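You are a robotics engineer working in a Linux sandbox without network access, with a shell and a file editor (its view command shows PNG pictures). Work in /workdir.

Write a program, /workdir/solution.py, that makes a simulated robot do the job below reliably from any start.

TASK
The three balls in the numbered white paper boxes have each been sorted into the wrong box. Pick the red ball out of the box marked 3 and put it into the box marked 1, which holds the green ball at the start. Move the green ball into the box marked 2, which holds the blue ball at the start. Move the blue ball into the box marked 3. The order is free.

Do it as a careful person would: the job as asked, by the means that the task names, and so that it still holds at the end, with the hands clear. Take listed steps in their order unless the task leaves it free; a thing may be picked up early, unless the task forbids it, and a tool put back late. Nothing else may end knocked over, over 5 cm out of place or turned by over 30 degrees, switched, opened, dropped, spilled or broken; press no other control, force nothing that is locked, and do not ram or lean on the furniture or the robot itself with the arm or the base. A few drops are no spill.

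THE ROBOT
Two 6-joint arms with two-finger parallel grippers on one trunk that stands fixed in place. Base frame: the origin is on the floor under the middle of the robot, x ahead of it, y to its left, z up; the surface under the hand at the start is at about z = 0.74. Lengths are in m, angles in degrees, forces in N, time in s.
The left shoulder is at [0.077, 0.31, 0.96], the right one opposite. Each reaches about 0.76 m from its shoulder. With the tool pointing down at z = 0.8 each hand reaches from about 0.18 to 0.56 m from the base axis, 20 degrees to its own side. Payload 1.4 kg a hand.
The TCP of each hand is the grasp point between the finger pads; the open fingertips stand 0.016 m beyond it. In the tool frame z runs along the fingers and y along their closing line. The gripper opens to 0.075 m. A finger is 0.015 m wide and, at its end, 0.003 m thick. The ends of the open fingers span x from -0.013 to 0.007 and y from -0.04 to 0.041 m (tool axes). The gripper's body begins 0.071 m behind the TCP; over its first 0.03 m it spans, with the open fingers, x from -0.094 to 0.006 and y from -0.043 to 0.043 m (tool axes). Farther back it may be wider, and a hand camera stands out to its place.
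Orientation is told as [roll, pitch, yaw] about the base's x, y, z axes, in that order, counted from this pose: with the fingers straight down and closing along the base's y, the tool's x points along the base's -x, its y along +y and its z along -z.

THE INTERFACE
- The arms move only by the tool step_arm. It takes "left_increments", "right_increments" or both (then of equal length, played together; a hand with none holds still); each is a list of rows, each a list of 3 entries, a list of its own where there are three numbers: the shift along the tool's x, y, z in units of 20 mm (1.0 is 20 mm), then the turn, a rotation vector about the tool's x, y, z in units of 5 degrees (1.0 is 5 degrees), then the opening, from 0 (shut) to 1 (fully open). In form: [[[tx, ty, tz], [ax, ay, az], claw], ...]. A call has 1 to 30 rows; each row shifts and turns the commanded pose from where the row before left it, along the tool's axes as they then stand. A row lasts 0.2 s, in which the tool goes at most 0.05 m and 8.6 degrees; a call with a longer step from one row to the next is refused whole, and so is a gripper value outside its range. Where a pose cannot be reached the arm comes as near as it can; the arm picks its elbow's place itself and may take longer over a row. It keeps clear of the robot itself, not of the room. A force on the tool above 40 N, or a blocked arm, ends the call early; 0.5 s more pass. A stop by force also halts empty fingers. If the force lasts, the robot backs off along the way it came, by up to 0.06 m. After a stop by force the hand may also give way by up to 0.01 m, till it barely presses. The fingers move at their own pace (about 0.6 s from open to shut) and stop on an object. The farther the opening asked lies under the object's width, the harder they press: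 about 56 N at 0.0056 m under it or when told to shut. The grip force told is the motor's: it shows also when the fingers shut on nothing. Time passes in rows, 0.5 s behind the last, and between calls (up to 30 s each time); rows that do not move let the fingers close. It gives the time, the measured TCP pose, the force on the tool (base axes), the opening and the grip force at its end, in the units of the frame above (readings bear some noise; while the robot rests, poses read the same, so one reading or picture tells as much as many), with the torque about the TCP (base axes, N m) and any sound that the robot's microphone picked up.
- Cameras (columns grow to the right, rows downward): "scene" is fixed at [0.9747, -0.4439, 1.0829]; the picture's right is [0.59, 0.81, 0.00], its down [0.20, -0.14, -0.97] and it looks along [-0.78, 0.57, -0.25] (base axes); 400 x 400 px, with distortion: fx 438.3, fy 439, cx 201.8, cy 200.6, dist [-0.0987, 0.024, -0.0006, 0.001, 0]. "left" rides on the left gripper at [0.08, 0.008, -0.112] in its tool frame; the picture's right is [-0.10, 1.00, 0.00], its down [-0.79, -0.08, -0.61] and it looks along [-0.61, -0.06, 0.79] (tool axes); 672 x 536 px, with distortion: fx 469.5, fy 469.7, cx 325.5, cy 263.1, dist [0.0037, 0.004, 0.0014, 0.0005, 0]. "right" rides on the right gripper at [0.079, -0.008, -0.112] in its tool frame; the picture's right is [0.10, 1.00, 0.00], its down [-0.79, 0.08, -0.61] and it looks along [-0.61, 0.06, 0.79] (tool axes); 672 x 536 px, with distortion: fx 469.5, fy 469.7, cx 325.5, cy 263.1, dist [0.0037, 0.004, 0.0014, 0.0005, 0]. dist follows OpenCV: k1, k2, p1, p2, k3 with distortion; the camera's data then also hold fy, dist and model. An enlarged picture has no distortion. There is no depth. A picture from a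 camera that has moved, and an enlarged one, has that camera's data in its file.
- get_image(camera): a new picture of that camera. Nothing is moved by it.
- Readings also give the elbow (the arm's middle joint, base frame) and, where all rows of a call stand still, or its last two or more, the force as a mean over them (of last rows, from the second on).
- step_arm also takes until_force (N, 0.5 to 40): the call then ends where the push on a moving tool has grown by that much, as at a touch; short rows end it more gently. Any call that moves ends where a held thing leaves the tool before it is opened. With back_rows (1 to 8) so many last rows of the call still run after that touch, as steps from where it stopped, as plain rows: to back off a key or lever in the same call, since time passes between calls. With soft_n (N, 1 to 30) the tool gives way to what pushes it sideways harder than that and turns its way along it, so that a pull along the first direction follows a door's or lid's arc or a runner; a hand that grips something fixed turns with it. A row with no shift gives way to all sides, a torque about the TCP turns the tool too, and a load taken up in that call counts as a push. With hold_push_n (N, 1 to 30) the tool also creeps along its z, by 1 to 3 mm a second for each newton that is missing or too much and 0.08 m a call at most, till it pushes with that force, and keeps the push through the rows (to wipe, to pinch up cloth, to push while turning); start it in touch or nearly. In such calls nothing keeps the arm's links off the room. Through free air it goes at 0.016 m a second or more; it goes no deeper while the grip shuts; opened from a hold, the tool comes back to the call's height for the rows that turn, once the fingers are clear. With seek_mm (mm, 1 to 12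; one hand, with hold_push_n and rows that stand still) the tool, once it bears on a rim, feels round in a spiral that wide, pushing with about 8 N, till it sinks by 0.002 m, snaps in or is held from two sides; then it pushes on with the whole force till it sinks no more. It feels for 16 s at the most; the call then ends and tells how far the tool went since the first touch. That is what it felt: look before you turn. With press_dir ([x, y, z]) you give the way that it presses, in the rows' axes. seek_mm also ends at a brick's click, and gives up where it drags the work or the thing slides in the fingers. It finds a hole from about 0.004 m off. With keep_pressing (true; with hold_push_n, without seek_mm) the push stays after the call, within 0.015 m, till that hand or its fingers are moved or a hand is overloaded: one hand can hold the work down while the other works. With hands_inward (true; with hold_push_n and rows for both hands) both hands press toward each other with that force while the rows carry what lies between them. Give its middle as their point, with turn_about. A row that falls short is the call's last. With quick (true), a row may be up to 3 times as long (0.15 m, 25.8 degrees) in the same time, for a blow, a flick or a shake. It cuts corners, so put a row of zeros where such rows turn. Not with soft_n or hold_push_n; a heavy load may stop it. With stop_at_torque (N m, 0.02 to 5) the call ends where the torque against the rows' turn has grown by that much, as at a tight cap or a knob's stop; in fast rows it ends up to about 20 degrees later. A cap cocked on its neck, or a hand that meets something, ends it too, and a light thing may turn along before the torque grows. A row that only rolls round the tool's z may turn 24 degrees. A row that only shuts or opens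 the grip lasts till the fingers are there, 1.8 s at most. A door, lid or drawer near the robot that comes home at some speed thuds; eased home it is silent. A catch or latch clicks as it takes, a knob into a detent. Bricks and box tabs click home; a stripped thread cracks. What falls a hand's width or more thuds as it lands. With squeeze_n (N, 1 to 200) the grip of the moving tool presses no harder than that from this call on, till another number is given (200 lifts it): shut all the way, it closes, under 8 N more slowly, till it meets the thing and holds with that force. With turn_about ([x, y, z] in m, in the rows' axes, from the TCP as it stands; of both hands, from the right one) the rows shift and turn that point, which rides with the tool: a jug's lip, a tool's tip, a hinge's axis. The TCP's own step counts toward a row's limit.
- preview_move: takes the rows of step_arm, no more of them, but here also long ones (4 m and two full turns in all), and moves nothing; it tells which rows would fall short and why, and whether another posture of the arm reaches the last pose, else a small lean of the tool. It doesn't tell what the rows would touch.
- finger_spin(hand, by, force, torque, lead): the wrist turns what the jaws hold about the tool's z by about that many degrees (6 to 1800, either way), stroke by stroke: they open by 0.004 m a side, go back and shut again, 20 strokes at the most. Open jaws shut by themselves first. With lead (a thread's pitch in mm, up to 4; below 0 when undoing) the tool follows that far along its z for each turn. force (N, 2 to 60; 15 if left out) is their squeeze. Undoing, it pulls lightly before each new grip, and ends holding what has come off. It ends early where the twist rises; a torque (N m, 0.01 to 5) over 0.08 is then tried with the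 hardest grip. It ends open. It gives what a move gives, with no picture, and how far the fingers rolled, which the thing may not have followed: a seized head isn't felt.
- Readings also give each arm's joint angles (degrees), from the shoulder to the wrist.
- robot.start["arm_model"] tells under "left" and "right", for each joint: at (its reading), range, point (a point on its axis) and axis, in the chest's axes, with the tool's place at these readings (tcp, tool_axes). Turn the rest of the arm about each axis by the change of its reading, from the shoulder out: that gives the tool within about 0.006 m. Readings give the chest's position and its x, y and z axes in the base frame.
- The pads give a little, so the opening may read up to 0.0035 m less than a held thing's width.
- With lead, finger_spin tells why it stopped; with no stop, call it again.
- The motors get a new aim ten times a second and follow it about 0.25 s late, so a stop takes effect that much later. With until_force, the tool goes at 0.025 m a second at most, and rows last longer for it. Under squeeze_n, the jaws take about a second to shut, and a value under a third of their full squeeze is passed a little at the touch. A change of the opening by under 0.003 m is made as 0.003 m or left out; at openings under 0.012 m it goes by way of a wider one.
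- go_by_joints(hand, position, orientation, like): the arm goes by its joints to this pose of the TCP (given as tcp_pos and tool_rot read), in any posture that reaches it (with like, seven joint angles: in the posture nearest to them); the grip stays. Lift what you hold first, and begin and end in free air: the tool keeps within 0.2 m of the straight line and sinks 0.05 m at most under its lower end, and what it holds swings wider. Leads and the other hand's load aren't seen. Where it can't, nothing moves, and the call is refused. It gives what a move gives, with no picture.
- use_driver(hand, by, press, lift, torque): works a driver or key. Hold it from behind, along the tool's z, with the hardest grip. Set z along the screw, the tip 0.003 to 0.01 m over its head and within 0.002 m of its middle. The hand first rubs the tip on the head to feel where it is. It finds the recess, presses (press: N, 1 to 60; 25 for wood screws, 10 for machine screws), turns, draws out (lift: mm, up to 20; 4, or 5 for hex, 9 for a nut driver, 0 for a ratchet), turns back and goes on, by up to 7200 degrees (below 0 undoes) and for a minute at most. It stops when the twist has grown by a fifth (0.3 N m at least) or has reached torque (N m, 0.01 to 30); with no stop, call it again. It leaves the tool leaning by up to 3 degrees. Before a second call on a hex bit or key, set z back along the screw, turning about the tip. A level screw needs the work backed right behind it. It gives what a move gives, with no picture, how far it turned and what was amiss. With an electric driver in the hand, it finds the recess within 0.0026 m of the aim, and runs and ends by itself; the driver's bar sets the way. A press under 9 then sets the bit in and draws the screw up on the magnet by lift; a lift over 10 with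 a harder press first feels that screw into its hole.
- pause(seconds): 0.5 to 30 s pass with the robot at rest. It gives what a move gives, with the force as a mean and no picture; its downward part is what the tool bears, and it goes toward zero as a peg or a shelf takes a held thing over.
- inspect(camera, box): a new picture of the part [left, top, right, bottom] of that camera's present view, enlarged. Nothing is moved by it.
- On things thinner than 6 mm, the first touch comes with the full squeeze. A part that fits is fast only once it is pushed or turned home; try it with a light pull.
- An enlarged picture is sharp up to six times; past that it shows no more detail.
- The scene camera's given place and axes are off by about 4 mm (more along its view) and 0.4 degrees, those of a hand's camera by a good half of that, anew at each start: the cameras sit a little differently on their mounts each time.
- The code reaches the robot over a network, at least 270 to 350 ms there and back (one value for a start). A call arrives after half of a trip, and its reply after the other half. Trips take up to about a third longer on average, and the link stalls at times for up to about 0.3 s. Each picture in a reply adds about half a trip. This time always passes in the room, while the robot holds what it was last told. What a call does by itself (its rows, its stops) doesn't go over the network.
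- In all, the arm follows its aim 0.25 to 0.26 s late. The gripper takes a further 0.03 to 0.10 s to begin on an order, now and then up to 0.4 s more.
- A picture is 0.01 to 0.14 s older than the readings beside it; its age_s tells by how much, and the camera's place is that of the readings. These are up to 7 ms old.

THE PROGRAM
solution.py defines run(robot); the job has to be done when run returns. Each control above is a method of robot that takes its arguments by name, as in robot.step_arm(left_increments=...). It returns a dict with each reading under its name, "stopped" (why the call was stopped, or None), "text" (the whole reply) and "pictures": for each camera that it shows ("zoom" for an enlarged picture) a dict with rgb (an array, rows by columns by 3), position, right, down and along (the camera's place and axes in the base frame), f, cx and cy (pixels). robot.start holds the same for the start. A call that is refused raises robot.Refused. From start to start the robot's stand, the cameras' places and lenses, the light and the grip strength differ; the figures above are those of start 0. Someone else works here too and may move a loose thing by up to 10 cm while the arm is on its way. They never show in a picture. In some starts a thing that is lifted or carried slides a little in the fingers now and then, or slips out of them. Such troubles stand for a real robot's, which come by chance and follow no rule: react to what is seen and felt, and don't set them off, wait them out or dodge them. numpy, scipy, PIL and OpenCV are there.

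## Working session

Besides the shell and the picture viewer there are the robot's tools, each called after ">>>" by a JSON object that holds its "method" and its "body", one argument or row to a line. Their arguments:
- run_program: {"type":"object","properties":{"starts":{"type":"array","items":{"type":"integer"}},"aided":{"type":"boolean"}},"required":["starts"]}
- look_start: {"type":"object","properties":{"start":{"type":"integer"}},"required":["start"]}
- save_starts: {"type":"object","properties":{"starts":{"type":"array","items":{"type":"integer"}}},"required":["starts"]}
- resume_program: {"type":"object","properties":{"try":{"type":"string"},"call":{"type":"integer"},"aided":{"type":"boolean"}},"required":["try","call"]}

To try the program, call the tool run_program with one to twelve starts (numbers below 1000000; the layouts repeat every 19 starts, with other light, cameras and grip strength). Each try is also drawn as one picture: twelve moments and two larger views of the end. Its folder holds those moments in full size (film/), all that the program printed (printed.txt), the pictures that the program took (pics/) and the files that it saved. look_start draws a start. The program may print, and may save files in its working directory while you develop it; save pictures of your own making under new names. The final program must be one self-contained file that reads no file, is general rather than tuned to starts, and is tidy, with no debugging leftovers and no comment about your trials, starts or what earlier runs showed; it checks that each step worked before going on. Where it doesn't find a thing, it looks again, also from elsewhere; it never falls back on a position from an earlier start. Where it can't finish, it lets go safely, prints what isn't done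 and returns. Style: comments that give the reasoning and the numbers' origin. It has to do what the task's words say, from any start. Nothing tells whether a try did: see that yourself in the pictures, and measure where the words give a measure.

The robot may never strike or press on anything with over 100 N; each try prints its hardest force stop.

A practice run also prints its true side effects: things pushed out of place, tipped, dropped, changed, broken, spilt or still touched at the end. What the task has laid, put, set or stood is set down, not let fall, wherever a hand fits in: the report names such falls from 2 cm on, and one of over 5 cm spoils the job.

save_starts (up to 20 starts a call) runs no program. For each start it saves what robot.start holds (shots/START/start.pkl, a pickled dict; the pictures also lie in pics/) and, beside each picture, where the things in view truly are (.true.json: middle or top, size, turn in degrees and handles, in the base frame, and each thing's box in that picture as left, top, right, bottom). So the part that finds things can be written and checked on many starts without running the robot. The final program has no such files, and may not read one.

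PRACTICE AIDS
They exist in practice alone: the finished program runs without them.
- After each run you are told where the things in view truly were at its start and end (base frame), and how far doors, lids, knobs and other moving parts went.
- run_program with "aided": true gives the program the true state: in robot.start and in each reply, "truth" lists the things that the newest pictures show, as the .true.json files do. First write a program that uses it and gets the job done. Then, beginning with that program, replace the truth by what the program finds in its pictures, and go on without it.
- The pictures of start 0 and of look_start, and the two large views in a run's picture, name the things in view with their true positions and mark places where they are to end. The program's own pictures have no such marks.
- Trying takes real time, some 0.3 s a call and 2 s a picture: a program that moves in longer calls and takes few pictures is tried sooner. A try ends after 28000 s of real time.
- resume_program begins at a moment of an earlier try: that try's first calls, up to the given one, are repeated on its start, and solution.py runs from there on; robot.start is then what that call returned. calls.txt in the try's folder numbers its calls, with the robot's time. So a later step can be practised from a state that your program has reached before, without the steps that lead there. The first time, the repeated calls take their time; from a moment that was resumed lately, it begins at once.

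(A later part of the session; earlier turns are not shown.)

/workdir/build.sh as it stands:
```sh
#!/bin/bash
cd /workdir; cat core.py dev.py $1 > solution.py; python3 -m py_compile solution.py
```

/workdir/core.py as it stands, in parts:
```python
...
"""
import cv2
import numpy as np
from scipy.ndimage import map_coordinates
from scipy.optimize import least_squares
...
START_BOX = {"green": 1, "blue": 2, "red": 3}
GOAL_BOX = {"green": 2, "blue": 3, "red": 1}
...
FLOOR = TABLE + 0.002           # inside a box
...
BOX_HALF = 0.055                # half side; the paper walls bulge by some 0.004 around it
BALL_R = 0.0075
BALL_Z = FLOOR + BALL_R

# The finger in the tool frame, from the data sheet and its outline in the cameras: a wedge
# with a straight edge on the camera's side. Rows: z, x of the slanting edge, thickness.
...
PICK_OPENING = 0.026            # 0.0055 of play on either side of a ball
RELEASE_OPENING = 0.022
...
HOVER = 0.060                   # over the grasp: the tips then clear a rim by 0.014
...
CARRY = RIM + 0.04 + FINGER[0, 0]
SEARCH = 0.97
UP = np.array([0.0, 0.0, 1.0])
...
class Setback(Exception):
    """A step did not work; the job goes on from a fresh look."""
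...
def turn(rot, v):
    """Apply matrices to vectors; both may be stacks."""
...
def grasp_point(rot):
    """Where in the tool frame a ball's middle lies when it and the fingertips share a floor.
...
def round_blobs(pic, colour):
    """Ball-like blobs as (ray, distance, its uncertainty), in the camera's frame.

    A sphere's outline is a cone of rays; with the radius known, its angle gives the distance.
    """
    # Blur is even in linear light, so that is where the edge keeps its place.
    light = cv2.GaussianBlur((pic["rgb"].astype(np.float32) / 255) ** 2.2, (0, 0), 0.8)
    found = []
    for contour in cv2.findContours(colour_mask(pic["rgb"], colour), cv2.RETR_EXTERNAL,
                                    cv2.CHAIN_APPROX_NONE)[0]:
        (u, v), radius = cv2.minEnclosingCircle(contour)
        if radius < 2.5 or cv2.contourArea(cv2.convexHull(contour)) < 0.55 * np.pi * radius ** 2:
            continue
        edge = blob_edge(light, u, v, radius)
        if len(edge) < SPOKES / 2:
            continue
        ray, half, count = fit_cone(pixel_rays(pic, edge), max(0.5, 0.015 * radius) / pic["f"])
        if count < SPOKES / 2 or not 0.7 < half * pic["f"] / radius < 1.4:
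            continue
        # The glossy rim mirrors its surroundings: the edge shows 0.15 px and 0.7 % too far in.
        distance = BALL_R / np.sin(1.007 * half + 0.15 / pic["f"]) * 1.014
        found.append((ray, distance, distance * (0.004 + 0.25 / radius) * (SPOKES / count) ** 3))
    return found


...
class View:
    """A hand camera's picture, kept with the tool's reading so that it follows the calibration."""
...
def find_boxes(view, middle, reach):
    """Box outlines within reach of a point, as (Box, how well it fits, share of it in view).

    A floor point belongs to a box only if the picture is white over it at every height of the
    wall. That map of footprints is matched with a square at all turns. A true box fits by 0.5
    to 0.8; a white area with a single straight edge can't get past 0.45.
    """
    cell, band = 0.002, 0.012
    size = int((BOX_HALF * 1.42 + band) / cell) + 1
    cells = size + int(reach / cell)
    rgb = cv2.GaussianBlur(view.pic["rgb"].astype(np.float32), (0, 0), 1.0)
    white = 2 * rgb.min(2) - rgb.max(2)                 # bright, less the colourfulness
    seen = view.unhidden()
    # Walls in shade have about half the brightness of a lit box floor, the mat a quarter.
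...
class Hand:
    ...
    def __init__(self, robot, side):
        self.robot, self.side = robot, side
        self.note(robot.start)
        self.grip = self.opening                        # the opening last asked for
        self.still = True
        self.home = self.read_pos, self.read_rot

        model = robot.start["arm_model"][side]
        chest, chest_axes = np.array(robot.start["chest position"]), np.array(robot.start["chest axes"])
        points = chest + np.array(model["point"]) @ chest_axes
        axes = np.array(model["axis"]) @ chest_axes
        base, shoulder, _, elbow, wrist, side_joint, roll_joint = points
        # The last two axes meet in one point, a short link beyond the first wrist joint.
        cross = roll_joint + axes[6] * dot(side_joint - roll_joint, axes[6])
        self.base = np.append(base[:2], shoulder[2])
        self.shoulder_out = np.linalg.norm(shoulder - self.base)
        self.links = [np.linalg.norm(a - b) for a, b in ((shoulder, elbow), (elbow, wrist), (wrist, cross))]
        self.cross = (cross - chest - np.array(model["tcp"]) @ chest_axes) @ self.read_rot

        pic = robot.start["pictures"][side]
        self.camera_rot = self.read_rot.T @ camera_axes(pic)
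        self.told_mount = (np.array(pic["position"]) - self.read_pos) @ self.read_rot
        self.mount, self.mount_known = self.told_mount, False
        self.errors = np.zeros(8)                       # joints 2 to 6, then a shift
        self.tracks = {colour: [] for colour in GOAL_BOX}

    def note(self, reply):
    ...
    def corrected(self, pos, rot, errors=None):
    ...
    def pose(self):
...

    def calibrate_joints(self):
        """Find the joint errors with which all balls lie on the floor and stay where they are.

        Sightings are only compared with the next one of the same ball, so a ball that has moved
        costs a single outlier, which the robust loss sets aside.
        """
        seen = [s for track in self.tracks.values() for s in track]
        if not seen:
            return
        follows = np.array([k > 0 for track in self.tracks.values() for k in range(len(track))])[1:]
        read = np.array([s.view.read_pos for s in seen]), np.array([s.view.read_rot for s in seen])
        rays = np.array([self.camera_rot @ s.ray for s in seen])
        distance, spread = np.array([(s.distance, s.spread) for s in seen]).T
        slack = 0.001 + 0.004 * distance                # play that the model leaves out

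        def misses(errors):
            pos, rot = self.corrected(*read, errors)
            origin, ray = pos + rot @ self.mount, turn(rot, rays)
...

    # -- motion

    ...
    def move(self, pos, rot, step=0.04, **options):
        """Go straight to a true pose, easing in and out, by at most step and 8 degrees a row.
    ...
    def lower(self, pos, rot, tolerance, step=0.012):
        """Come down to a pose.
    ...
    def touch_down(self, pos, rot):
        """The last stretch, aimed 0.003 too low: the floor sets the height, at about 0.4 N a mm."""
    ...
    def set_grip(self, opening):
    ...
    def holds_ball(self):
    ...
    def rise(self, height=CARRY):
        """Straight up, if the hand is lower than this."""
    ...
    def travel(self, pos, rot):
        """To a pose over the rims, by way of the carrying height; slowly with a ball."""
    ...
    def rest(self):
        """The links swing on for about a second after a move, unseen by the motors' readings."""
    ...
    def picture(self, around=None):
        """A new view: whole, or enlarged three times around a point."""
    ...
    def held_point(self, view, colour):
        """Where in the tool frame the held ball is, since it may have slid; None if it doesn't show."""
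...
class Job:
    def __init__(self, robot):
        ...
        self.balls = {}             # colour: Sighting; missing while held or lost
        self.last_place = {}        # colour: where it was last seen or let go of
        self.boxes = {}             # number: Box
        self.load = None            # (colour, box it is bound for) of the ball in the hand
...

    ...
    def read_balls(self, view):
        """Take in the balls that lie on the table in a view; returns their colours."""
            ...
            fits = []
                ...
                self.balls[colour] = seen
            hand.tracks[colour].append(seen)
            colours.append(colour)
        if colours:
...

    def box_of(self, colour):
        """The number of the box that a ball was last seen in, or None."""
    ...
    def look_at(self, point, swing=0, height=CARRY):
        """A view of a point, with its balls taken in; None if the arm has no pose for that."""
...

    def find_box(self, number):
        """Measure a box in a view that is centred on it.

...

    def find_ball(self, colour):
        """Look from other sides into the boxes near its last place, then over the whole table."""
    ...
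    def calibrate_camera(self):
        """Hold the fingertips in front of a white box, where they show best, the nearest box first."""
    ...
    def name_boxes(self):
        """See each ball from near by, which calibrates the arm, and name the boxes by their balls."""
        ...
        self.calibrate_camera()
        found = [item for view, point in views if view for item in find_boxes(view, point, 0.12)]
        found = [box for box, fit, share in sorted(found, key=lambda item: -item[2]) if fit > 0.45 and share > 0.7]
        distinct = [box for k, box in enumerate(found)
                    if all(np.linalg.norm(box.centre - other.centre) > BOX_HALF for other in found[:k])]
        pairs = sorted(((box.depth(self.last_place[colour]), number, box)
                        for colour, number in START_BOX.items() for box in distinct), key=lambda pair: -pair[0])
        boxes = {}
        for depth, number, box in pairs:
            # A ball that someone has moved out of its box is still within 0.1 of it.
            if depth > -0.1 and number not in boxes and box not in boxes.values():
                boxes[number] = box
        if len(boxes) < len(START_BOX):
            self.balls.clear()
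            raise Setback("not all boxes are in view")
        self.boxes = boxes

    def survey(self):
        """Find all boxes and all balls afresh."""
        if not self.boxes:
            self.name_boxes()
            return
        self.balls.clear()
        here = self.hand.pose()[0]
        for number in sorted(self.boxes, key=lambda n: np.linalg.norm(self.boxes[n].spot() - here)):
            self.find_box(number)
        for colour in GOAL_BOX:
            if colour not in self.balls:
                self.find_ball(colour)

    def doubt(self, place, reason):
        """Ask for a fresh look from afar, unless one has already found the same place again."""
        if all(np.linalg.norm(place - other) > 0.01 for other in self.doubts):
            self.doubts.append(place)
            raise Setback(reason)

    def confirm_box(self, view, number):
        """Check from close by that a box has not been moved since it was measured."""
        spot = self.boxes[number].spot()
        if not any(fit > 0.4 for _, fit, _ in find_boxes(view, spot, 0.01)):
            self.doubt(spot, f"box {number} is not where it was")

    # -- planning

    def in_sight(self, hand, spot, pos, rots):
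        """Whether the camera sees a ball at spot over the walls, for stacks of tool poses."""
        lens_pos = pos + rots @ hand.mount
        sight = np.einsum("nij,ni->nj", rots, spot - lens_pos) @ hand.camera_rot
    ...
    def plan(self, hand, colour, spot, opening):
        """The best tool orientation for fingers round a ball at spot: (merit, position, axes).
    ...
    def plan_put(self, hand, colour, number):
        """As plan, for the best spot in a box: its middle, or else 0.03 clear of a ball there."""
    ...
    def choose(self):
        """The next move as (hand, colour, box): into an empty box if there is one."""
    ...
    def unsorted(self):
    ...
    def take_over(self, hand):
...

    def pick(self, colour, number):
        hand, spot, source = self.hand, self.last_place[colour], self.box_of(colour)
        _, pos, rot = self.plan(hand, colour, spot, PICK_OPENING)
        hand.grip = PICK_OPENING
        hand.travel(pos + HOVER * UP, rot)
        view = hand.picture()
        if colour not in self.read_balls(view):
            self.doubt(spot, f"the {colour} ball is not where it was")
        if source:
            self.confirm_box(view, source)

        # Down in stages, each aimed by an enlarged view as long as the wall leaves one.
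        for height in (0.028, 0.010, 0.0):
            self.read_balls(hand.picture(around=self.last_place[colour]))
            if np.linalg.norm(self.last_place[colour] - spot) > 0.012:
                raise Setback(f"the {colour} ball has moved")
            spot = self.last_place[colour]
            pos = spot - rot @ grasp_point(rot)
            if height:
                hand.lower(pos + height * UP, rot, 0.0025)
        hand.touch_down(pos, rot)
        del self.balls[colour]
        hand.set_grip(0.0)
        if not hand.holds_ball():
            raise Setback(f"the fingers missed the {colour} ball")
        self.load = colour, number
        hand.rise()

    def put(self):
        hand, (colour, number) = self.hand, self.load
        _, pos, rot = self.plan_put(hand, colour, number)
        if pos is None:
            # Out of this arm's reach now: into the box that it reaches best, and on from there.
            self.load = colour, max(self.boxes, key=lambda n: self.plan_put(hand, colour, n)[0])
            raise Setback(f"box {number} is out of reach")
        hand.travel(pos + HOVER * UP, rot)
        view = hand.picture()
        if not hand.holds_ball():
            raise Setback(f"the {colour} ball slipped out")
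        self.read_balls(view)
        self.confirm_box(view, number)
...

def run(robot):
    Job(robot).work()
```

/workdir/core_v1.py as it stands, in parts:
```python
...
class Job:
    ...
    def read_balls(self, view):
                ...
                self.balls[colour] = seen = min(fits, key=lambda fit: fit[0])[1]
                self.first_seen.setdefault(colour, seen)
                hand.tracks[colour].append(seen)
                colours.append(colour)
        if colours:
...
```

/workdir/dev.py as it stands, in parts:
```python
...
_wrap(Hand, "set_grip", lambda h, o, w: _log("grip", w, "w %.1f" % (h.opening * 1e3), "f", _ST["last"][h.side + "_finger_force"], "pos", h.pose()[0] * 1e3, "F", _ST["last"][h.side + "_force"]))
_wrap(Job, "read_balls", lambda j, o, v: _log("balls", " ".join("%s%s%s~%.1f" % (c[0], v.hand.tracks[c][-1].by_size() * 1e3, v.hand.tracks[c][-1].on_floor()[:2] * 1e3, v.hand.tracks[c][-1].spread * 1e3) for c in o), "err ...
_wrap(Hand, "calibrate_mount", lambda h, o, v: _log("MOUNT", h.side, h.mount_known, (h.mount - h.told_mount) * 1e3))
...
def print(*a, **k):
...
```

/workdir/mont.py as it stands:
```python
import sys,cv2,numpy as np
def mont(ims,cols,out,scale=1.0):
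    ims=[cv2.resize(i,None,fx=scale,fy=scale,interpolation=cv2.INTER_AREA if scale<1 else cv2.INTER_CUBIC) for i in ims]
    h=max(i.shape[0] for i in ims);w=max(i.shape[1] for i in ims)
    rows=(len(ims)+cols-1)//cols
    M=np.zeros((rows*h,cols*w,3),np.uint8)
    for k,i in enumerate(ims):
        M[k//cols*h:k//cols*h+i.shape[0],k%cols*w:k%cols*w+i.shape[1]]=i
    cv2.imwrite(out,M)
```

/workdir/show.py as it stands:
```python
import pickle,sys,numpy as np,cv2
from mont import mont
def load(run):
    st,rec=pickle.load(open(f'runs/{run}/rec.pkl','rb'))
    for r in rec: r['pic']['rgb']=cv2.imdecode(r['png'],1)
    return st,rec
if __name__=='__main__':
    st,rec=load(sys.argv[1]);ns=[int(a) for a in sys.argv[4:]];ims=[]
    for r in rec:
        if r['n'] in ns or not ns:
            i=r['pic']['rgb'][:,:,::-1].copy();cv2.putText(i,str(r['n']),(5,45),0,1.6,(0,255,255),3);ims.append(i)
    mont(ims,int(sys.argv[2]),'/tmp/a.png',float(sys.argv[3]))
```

View /tmp/a.png

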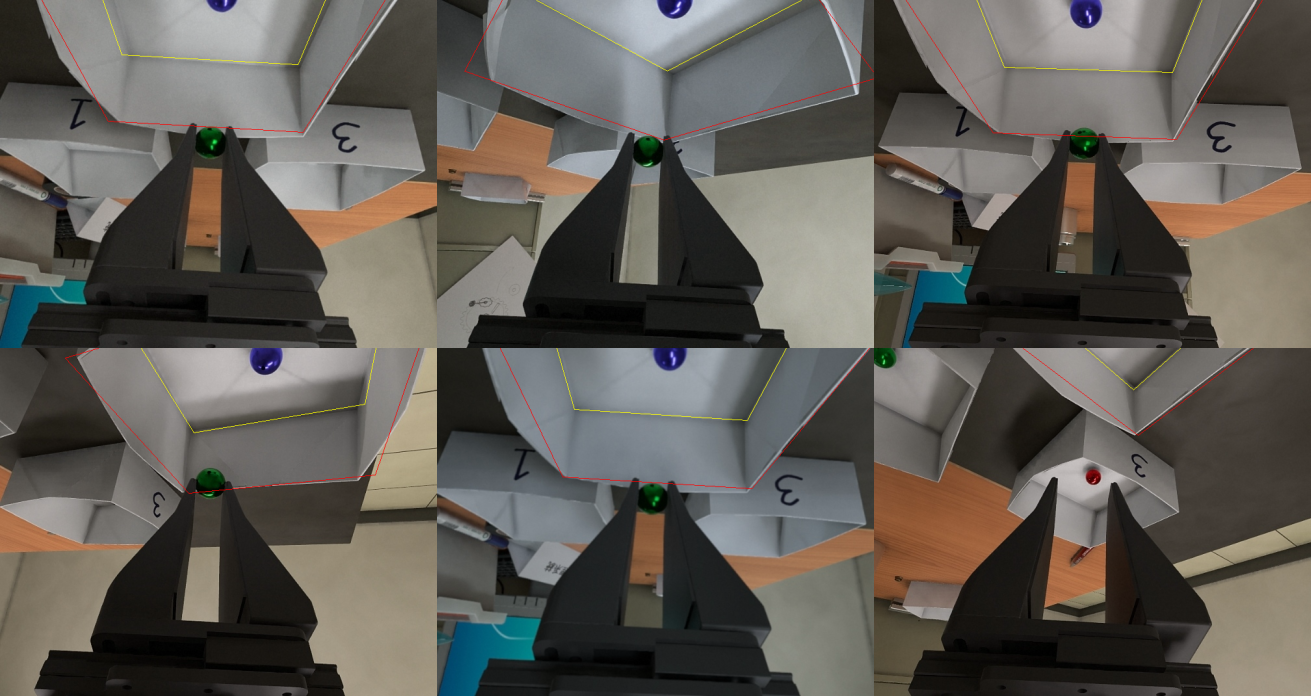

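```bash
cd /workdir && python3 - <<'EOF'
s=open('core.py').read()
def rep(a,b,n=1):
    global s
    assert s.count(a)==n,(s.count(a),a)
    s=s.replace(a,b)
def between(a,b,new):
    global s
    i=s.index(a); j=s.index(b,i); s=s[:i]+new+s[j:]

rep('''import cv2
import numpy as np
''','''from itertools import permutations

import cv2
import numpy as np
''')
rep('''        # The glossy rim mirrors its surroundings: the edge shows 0.15 px and 0.7 % too far in.
        distance = BALL_R / np.sin(1.007 * half + 0.15 / pic["f"]) * 1.014
''','''        # The glossy rim mirrors its surroundings, which moves the edge in by about 0.15 px.
        distance = 1.007 * BALL_R / np.sin(half + 0.15 / pic["f"])
''')
rep('''A true box fits by 0.5
    to 0.8; a white area with a single straight edge can't get past 0.45.''','''A true box fits by 0.6
    to 0.9; a white area with a single straight edge can't get past 0.45.''')
rep('''        self.tracks = {colour: [] for colour in GOAL_BOX}
''','''        self.sightings = []
        self.repeats = []                               # index pairs: the same ball at the same place
        self.latest = {}                                # colour: index of its last sighting
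''')
between('''    def calibrate_joints(self):''','''    # -- motion''','''    def record(self, colour, sighting):
        if colour in self.latest:
            self.repeats.append((self.latest[colour], len(self.sightings)))
        self.latest[colour] = len(self.sightings)
        self.sightings.append(sighting)

    def calibrate_joints(self):
        """Find the joint errors with which all balls lie on the floor and stay where they are.

        A sighting is only compared with the next one of the same ball, so a ball that someone
        has moved costs a single outlier, which the Cauchy loss sets aside.
        """
        seen = self.sightings
        if not seen:
            return
        first, second = np.array(self.repeats, int).reshape(-1, 2).T
        read = np.array([s.view.read_pos for s in seen]), np.array([s.view.read_rot for s in seen])
        rays = np.array([self.camera_rot @ s.ray for s in seen])
        distance, spread = np.array([(s.distance, s.spread) for s in seen]).T
        slack = 0.001 + 0.004 * distance                # play that the model leaves out

        def misses(errors, width):
            def cauchy(miss):
                size = (miss ** 2).sum(1, keepdims=True) / width ** 2 + 1e-12
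                return (miss * np.sqrt(np.log1p(size) / size)).ravel()
            pos, rot = self.corrected(*read, errors)
            origin, ray = pos + rot @ self.mount, turn(rot, rays)
            length = (BALL_Z - origin[:, 2]) / np.minimum(ray[:, 2], -0.05)
            place = (origin + ray * length[:, None])[:, :2]
            # The data sheet's 2 to 6 degrees lie mostly in the wrist, as the tips stay near their reading.
            return np.r_[cauchy(((length - distance) / np.hypot(spread, slack))[:, None]),
                         cauchy((place[second] - place[first]) / np.hypot(slack[second], slack[first])[:, None]),
                         errors[:5] / np.radians([1.5, 1.5, 5, 5, 5]),
                         (self.corrected(*self.home, errors)[0] - self.home[0]) / 0.02]

        def fit(errors, width):
            return least_squares(misses, errors, args=(width,), x_scale=0.01, ftol=1e-5)
        # The narrow loss has local minima: start both from the last result and from a wide fit.
        starts = self.errors, fit(np.zeros(8), 8.0).x
        self.errors = min((fit(start, 2.0) for start in starts), key=lambda result: result.cost).x

''')
rep('''        self.last_place = {}        # colour: where it was last seen or let go of
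''','''        self.first_seen = {}        # colour: its earliest Sighting
        self.last_place = {}        # colour: where it was last seen or let go of
''')
rep('''            hand.tracks[colour].append(seen)
''','''            self.first_seen.setdefault(colour, seen)
            hand.record(colour, seen)
''')
between('''    def find_box(self, number):''','''    def find_ball(self, colour):''','''    def outlines_of(self, number, view, reach):
        """As find_boxes round a box's last place, without the other boxes.

        A box is moved by 0.1 at most and is wider than that, so it can't be taken for another.
        """
        others = [box.centre for n, box in self.boxes.items() if n != number]
        return [(box, fit, share) for box, fit, share in find_boxes(view, self.boxes[number].spot(), reach)
                if np.linalg.norm(others - box.centre, axis=1).min() > 0.08]

    def find_box(self, number):
        """Measure a box in a view that is centred on it."""
        old = self.boxes[number].spot()
        looks = [(old, CARRY)] + [(old + [0.08 * x, 0.08 * y, 0], SEARCH)
                                  for x, y in ((-1, 0), (0, 1), (0, -1), (1, 0))]
        for _ in range(8):
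            if not looks:
                break
            point, height = looks.pop(0)
            view = self.look_at(point, height=height)
            for box, fit, share in self.outlines_of(number, view, 0.12) if view else []:
                if fit < BOX_FIT or share < 0.5:
                    continue
                if np.linalg.norm(box.spot() - point) < 0.025 and share > 0.7:
                    self.boxes[number] = box
                    return
                looks.insert(0, (box.spot(), CARRY))
                break
        raise Setback(f"box {number} is nowhere in view")

''')
rep('''BALL_Z = FLOOR + BALL_R
''','''BALL_Z = FLOOR + BALL_R
BOX_FIT = 0.5                   # least fit of a box's outline, see find_boxes
''')
between('''        found = [item for view, point in views''','''    def doubt(self''','''        found = [item for view, point in views if view for item in find_boxes(view, point, 0.12)]
        found = [box for box, fit, share in sorted(found, key=lambda item: -item[2])
                 if fit > BOX_FIT and share > 0.7]
        distinct = [box for k, box in enumerate(found)
                    if all(np.linalg.norm(box.centre - other.centre) > BOX_HALF for other in found[:k])]
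        starts = [self.first_seen[colour].place() for colour in START_BOX]

        def strays(boxes):
            return [np.linalg.norm(box.spot() - start) for box, start in zip(boxes, starts)]
        boxes = min(permutations(distinct, len(starts)), key=lambda order: sum(strays(order)), default=None)
        # A ball lies anywhere in its box, and someone may have moved the box by 0.1 since.
        if boxes is None or max(strays(boxes)) > BOX_HALF + 0.1:
            self.balls.clear()
            raise Setback("not all boxes are in view")
        self.boxes = dict(zip(START_BOX.values(), boxes))

    def survey(self):
        """Find all boxes and all balls afresh."""
        if not self.boxes:
            self.name_boxes()
            return
        self.calibrate_camera()
        self.balls.clear()
        here = self.hand.pose()[0]
        for number in sorted(self.boxes, key=lambda n: np.linalg.norm(self.boxes[n].spot() - here)):
            self.find_box(number)
        for colour in GOAL_BOX:
            if colour not in self.balls:
                self.find_ball(colour)
            if not self.box_of(colour):
                self.look_at(self.last_place[colour], height=SEARCH)

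''')
between('''    def confirm_box(self, view, number):''','''    # -- planning''','''    def confirm_box(self, view, number):
        """Check from close by that a box has not been moved since it was measured.

        Only half of it may be in view, so the test is that no other place fits clearly better.
        """
        here, anywhere = (max([fit * share for _, fit, share in self.outlines_of(number, view, reach)], default=0)
                          for reach in (0.01, 0.11))
        if here <= 0.65 * anywhere:
            self.doubt(self.boxes[number].spot(), f"box {number} is not where it was")

''')
between('''    def pick(self, colour, number):''','''def run(robot):''','''    def pick(self, colour, number):
        hand, spot, source = self.hand, self.last_place[colour], self.box_of(colour)
        _, pos, rot = self.plan(hand, colour, spot, PICK_OPENING)
        hand.grip = PICK_OPENING
        hand.travel(pos + HOVER * UP, rot)
        view = hand.picture()
        if colour not in self.read_balls(view):
            self.doubt(spot, f"the {colour} ball is not where it was")
        if source:
            self.confirm_box(view, source)

        # Down in stages, each aimed by an enlarged view as long as the wall leaves one.
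        for height in (0.028, 0.010, 0.0):
            self.read_balls(hand.picture(around=self.last_place[colour]))
            if np.linalg.norm(self.last_place[colour] - spot) > 0.012:
                raise Setback(f"the {colour} ball has moved")
            spot = self.last_place[colour]
            pos = spot - rot @ grasp_point(rot)
            if height:
                hand.lower(pos + height * UP, rot, 0.0025)
        del self.balls[colour]
        for each in self.hands:
            each.latest.pop(colour, None)
        hand.touch_down(pos, rot)
        hand.set_grip(0.0)
        if not hand.holds_ball():
            raise Setback(f"the fingers missed the {colour} ball")
        self.load = colour, number
        hand.rise()

    def put(self):
        hand, (colour, number) = self.hand, self.load
        _, pos, rot = self.plan_put(hand, colour, number)
        if pos is None:
            # Out of this arm's reach now: into the box that it reaches best, and on from there.
            self.load = colour, max(self.boxes, key=lambda n: self.plan_put(hand, colour, n)[0])
            raise Setback(f"box {number} is out of reach")
        hand.travel(pos + HOVER * UP, rot)
        view = hand.picture()
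        if not hand.holds_ball():
            raise Setback(f"the {colour} ball slipped out")
        inmates = {c: self.last_place[c] for c in self.balls if self.box_of(c) == number}
        self.read_balls(view)
        for other, place in inmates.items():
            if np.linalg.norm(self.last_place[other] - place) > 0.012:
                self.doubt(place, f"the {other} ball has moved")
        self.confirm_box(view, number)
        held = hand.held_point(view, colour)
        if held is not None:
            # A ball that has slid toward the tips meets the floor before they do.
            pos = pos + max(0.0, (rot @ (grasp_point(rot) - held))[2]) * UP
        self.set_down(pos, rot)

    def set_down(self, pos, rot):
        hand = self.hand
        hand.lower(pos + 0.030 * UP, rot, 0.004)
        hand.lower(pos + 0.010 * UP, rot, 0.003)
        hand.touch_down(pos, rot)
        self.let_go()

    def let_go(self):
        """Open the fingers, also after a slip or a miss; the ball is then looked for under them."""
        if self.load:
            self.last_place[self.load[0]] = np.append(self.hand.pose()[0][:2], BALL_Z)
        self.load = None
        self.hand.set_grip(RELEASE_OPENING)
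        self.hand.rise()

    def advance(self):
        """Move one ball, from whatever state things are in; True if there is none left to move."""
        looker = self.hand
        looker.rest()
        if self.load and looker.holds_ball():
            self.find_box(self.load[1])
        else:
            if looker.grip == 0:
                self.let_go()
            self.survey()
            if not self.unsorted():
                return True
            hand, colour, number = self.choose()
            if not hand is looker is self.hand:
                # Each arm has its own errors, so it has to see everything for itself.
                self.take_over(hand)
                return False
            self.pick(colour, number)
        self.put()
        self.doubts.clear()
        return False

    def put_back(self):
        """Giving up: a ball that is still held goes back to where it was taken from."""
        if self.load:
            colour = self.load[0]
            _, pos, rot = self.plan(self.hand, colour, self.last_place[colour], RELEASE_OPENING)
            if pos is not None:
                self.hand.travel(pos + HOVER * UP, rot)
                self.set_down(pos, rot)

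    def attempt(self, step):
        try:
            return step()
        except (Setback, self.robot.Refused) as setback:
            print("Setback:", setback)
            return False

    def work(self):
        for hand in self.hands:
            self.read_balls(View(hand, self.robot.start["pictures"][hand.side]))
        self.attempt(lambda: self.take_over(max(self.hands, key=lambda h: len(h.sightings))))
        # Three moves, two changes of arm and the last look take six rounds; the rest is for setbacks.
        done = any(self.attempt(self.advance) for _ in range(20))
        self.attempt(self.put_back)
        if self.hand.grip == 0:
            self.attempt(self.let_go)
        self.attempt(self.hand.park)
        if done:
            print("Done: each ball was seen in its box.")
        else:
            print("Not done:", ", ".join(f"{c} ball into box {GOAL_BOX[c]}" for c in self.unsorted()))


''')
open('core.py','w').write(s)
d=open('dev.py').read()
d=d.replace("v.hand.tracks[c][-1]","v.hand.sightings[v.hand.latest[c]]")
open('dev.py','w').write(d)
EOF
cat > an16.py <<'EOF'
# replay the calibration on recorded views
import sys,numpy as np,cv2,time
from show import load
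import core
np.set_printoptions(precision=1,suppress=True,linewidth=200)
run=sys.argv[1]; st,rec=load(run)
class R: start=st
j=core.Job(R); H={h.side:h for h in j.hands}
for r in rec:
    h=H[r['side']]; h.opening=r['opening']; h.mount=r['mount']; v=core.View(h,r['pic']); j.balls.clear()
    t=time.process_time(); o=j.read_balls(v)
    if int(sys.argv[2])<=r['n']<=int(sys.argv[3]): print(r['n'],r['side'][0],np.degrees(h.errors[:5]),h.errors[5:]*1e3,[(c[0],str(j.balls[c].place()*1e3)) for c in o],'%.2fs'%(time.process_time()-t))
EOF
OMP_NUM_THREADS=1 python3 an16.py 008_start8 0 90
```

```text
0 r [ 0.   0.   0.1 -0.3  0. ] [ 0.8 -0.6  0.3] [('g', '[ 515.5 -123.2  749.5]'), ('b', '[379.7 -29.3 749.5]')] 0.08s
0 l [ 0.2  0.2  2.1  0.3 -0. ] [ 8.5 -4.2 -5.2] [('g', '[ 530.1 -138.6  749.5]'), ('b', '[384.3 -48.1 749.5]'), ('r', '[520.9  45.8 749.5]')] 0.08s
4 l [0.3 0.3 2.9 0.2 1.8] [11.4 -7.5 -4.8] [('g', '[ 513.9 -139.8  749.5]')] 0.08s
5 l [ 0.2  0.2  2.6 -0.   1.6] [10.2 -7.4 -3.9] [('g', '[ 516.6 -139.4  749.5]')] 0.07s
8 l [0.7 0.4 3.1 0.  1.5] [12.2 -8.3  4.8] [('g', '[ 513.  -136.7  749.5]'), ('b', '[373.1 -45.5 749.5]'), ('r', '[511.7  44.6 749.5]')] 0.08s
9 l [0.7 0.4 3.1 0.  1.5] [12.1 -8.3  4.1] [('b', '[373.4 -45.5 749.5]')] 0.08s
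12 l [ 1.3  0.   3.6 -0.4  1.3] [11.8 -9.3  9.2] [('g', '[ 516.3 -132.7  749.5]'), ('r', '[515.6  49.3 749.5]')] 0.09s
13 l [ 1.3  0.   3.6 -0.4  1.3] [11.9 -9.3  9.5] [('r', '[516.1  49.2 749.5]')] 0.08s
17 l [ 1.1 -0.4  4.2 -0.3  1.4] [12.8 -9.5  5.7] [('g', '[ 513.3 -134.2  749.5]'), ('b', '[373.5 -43.9 749.5]')] 0.08s
18 l [ 0.8 -0.6  4.3 -0.2  1.4] [12.8 -9.5  2.3] [('b', '[374.1 -42.8 751.5]')] 0.09s
21 l [ 0.7 -0.6  4.4 -0.2  1.4] [12.8 -9.5  0.5] [('b', '[375.  -42.9 750.4]')] 0.09s
25 l [ 0.7 -0.7  4.4 -0.2  1.4] [12.7 -9.4 -0. ] [('b', '[376.1 -42.4 750.2]')] 0.09s
38 l [ 0.8 -0.6  4.3 -0.4  1.3] [12.5 -9.6  0.8] [('r', '[517.1  50.3 749.5]')] 0.09s
49 l [ 0.7 -0.6  4.4 -0.4  1.3] [ 12.8 -10.    0.3] [('g', '[ 516.8 -132.4  749.5]'), ('b', '[544.3  47.  749.5]'), ('r', '[516.2  49.2 749.5]')] 0.10s
50 l [ 0.6 -0.6  4.4 -0.4  1.3] [ 12.9 -10.   -0.1] [('b', '[545.1  46.8 749.5]'), ('r', '[516.8  49.  749.5]')] 0.09s
51 l [ 0.6 -0.6  4.4 -0.4  1.3] [ 13.  -10.   -0.5] [('b', '[545.4  46.5 749.5]'), ('r', '[517.2  48.7 749.5]')] 0.09s
54 l [ 0.6 -0.6  4.5 -0.3  1.3] [ 13.2 -10.   -0.1] [('g', '[ 515.9 -135.   749.5]')] 0.11s
55 l [ 0.6 -0.6  4.5 -0.3  1.3] [ 13.2 -10.   -0.3] [('g', '[ 516.5 -135.3  749.5]')] 0.11s
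58 l [ 0.9 -0.6  4.6 -0.5  1.2] [ 13.3 -10.5   2.1] [('b', '[541.2  45.8 749.5]'), ('r', '[513.2  48.  749.5]')] 0.12s
63 r [ 0.1  0.1  0.6 -0.8  0.4] [ 3.7 -0.8  3.3] [('g', '[ 508.2 -126.1  749.5]'), ('b', '[541.2  48.7 749.5]'), ('r', '[514.   52.3 749.5]')] 0.12s
64 r [ 0.1  0.1  0.3 -0.8  0. ] [ 2.3 -1.2  2.9] [('b', '[543.7  53.1 749.5]'), ('r', '[516.2  56.5 749.5]')] 0.11s
67 r [ 0.1  0.   0.2 -0.5  0.2] [ 1.4 -1.1  2.3] [('r', '[517.9  54.9 749.5]')] 0.12s
70 r [ 0.   0.1  0.2 -0.6 -0.1] [ 2.1 -0.8  3.7] [('g', '[ 511.4 -125.5  749.5]'), ('b', '[544.8  50.4 749.5]'), ('r', '[517.1  53.6 749.5]')] 0.12s
73 r [ 0.3  0.  -0.5 -0.1 -1.8] [-1.9  0.   3.7] [('g', '[ 518.3 -121.   749.5]'), ('b', '[546.5  57.3 749.5]'), ('r', '[518.1  59.5 749.5]')] 0.11s
74 r [ 0.3  0.  -0.5 -0.1 -1.8] [-1.8  0.   4.2] [('g', '[ 518.6 -120.5  749.5]')] 0.10s
77 r [ 0.4 -0.3 -0.2 -0.4 -2.1] [-1.1 -0.3  4.3] [('b', '[545.4  61.9 749.5]'), ('r', '[516.9  63.8 749.5]')] 0.10s
78 r [ 0.5 -0.3 -0.2 -0.4 -2.1] [-1.3 -0.4  5.1] [('b', '[544.5  61.5 749.5]'), ('r', '[516.2  63.4 749.5]')] 0.10s
79 r [ 0.6 -0.3 -0.2 -0.4 -2.1] [-1.4 -0.4  5.5] [('b', '[544.1  61.2 749.5]'), ('r', '[515.9  63.2 749.5]')] 0.11s
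83 r [ 0.7 -0.1 -0.4 -0.3 -2. ] [-1.7 -0.3  7.5] [('g', '[ 518.4 -121.2  749.5]')] 0.10s
84 r [ 0.7 -0.1 -0.4 -0.3 -2. ] [-1.8 -0.4  7.1] [('g', '[ 518.5 -121.1  749.5]')] 0.09s
87 r [ 0.7 -0.2 -0.3 -0.3 -2. ] [-1.7 -0.4  6.4] [('g', '[ 517.9 -121.4  749.9]')] 0.09s
90 r [ 0.7 -0.2 -0.3 -0.3 -2. ] [-1.7 -0.4  6.3] [('g', '[ 518.1 -121.4  749.6]')] 0.09s
```

```bash
cd /workdir && cp core.py core_v4.py && ./build.sh
```

```text
(no output)
```

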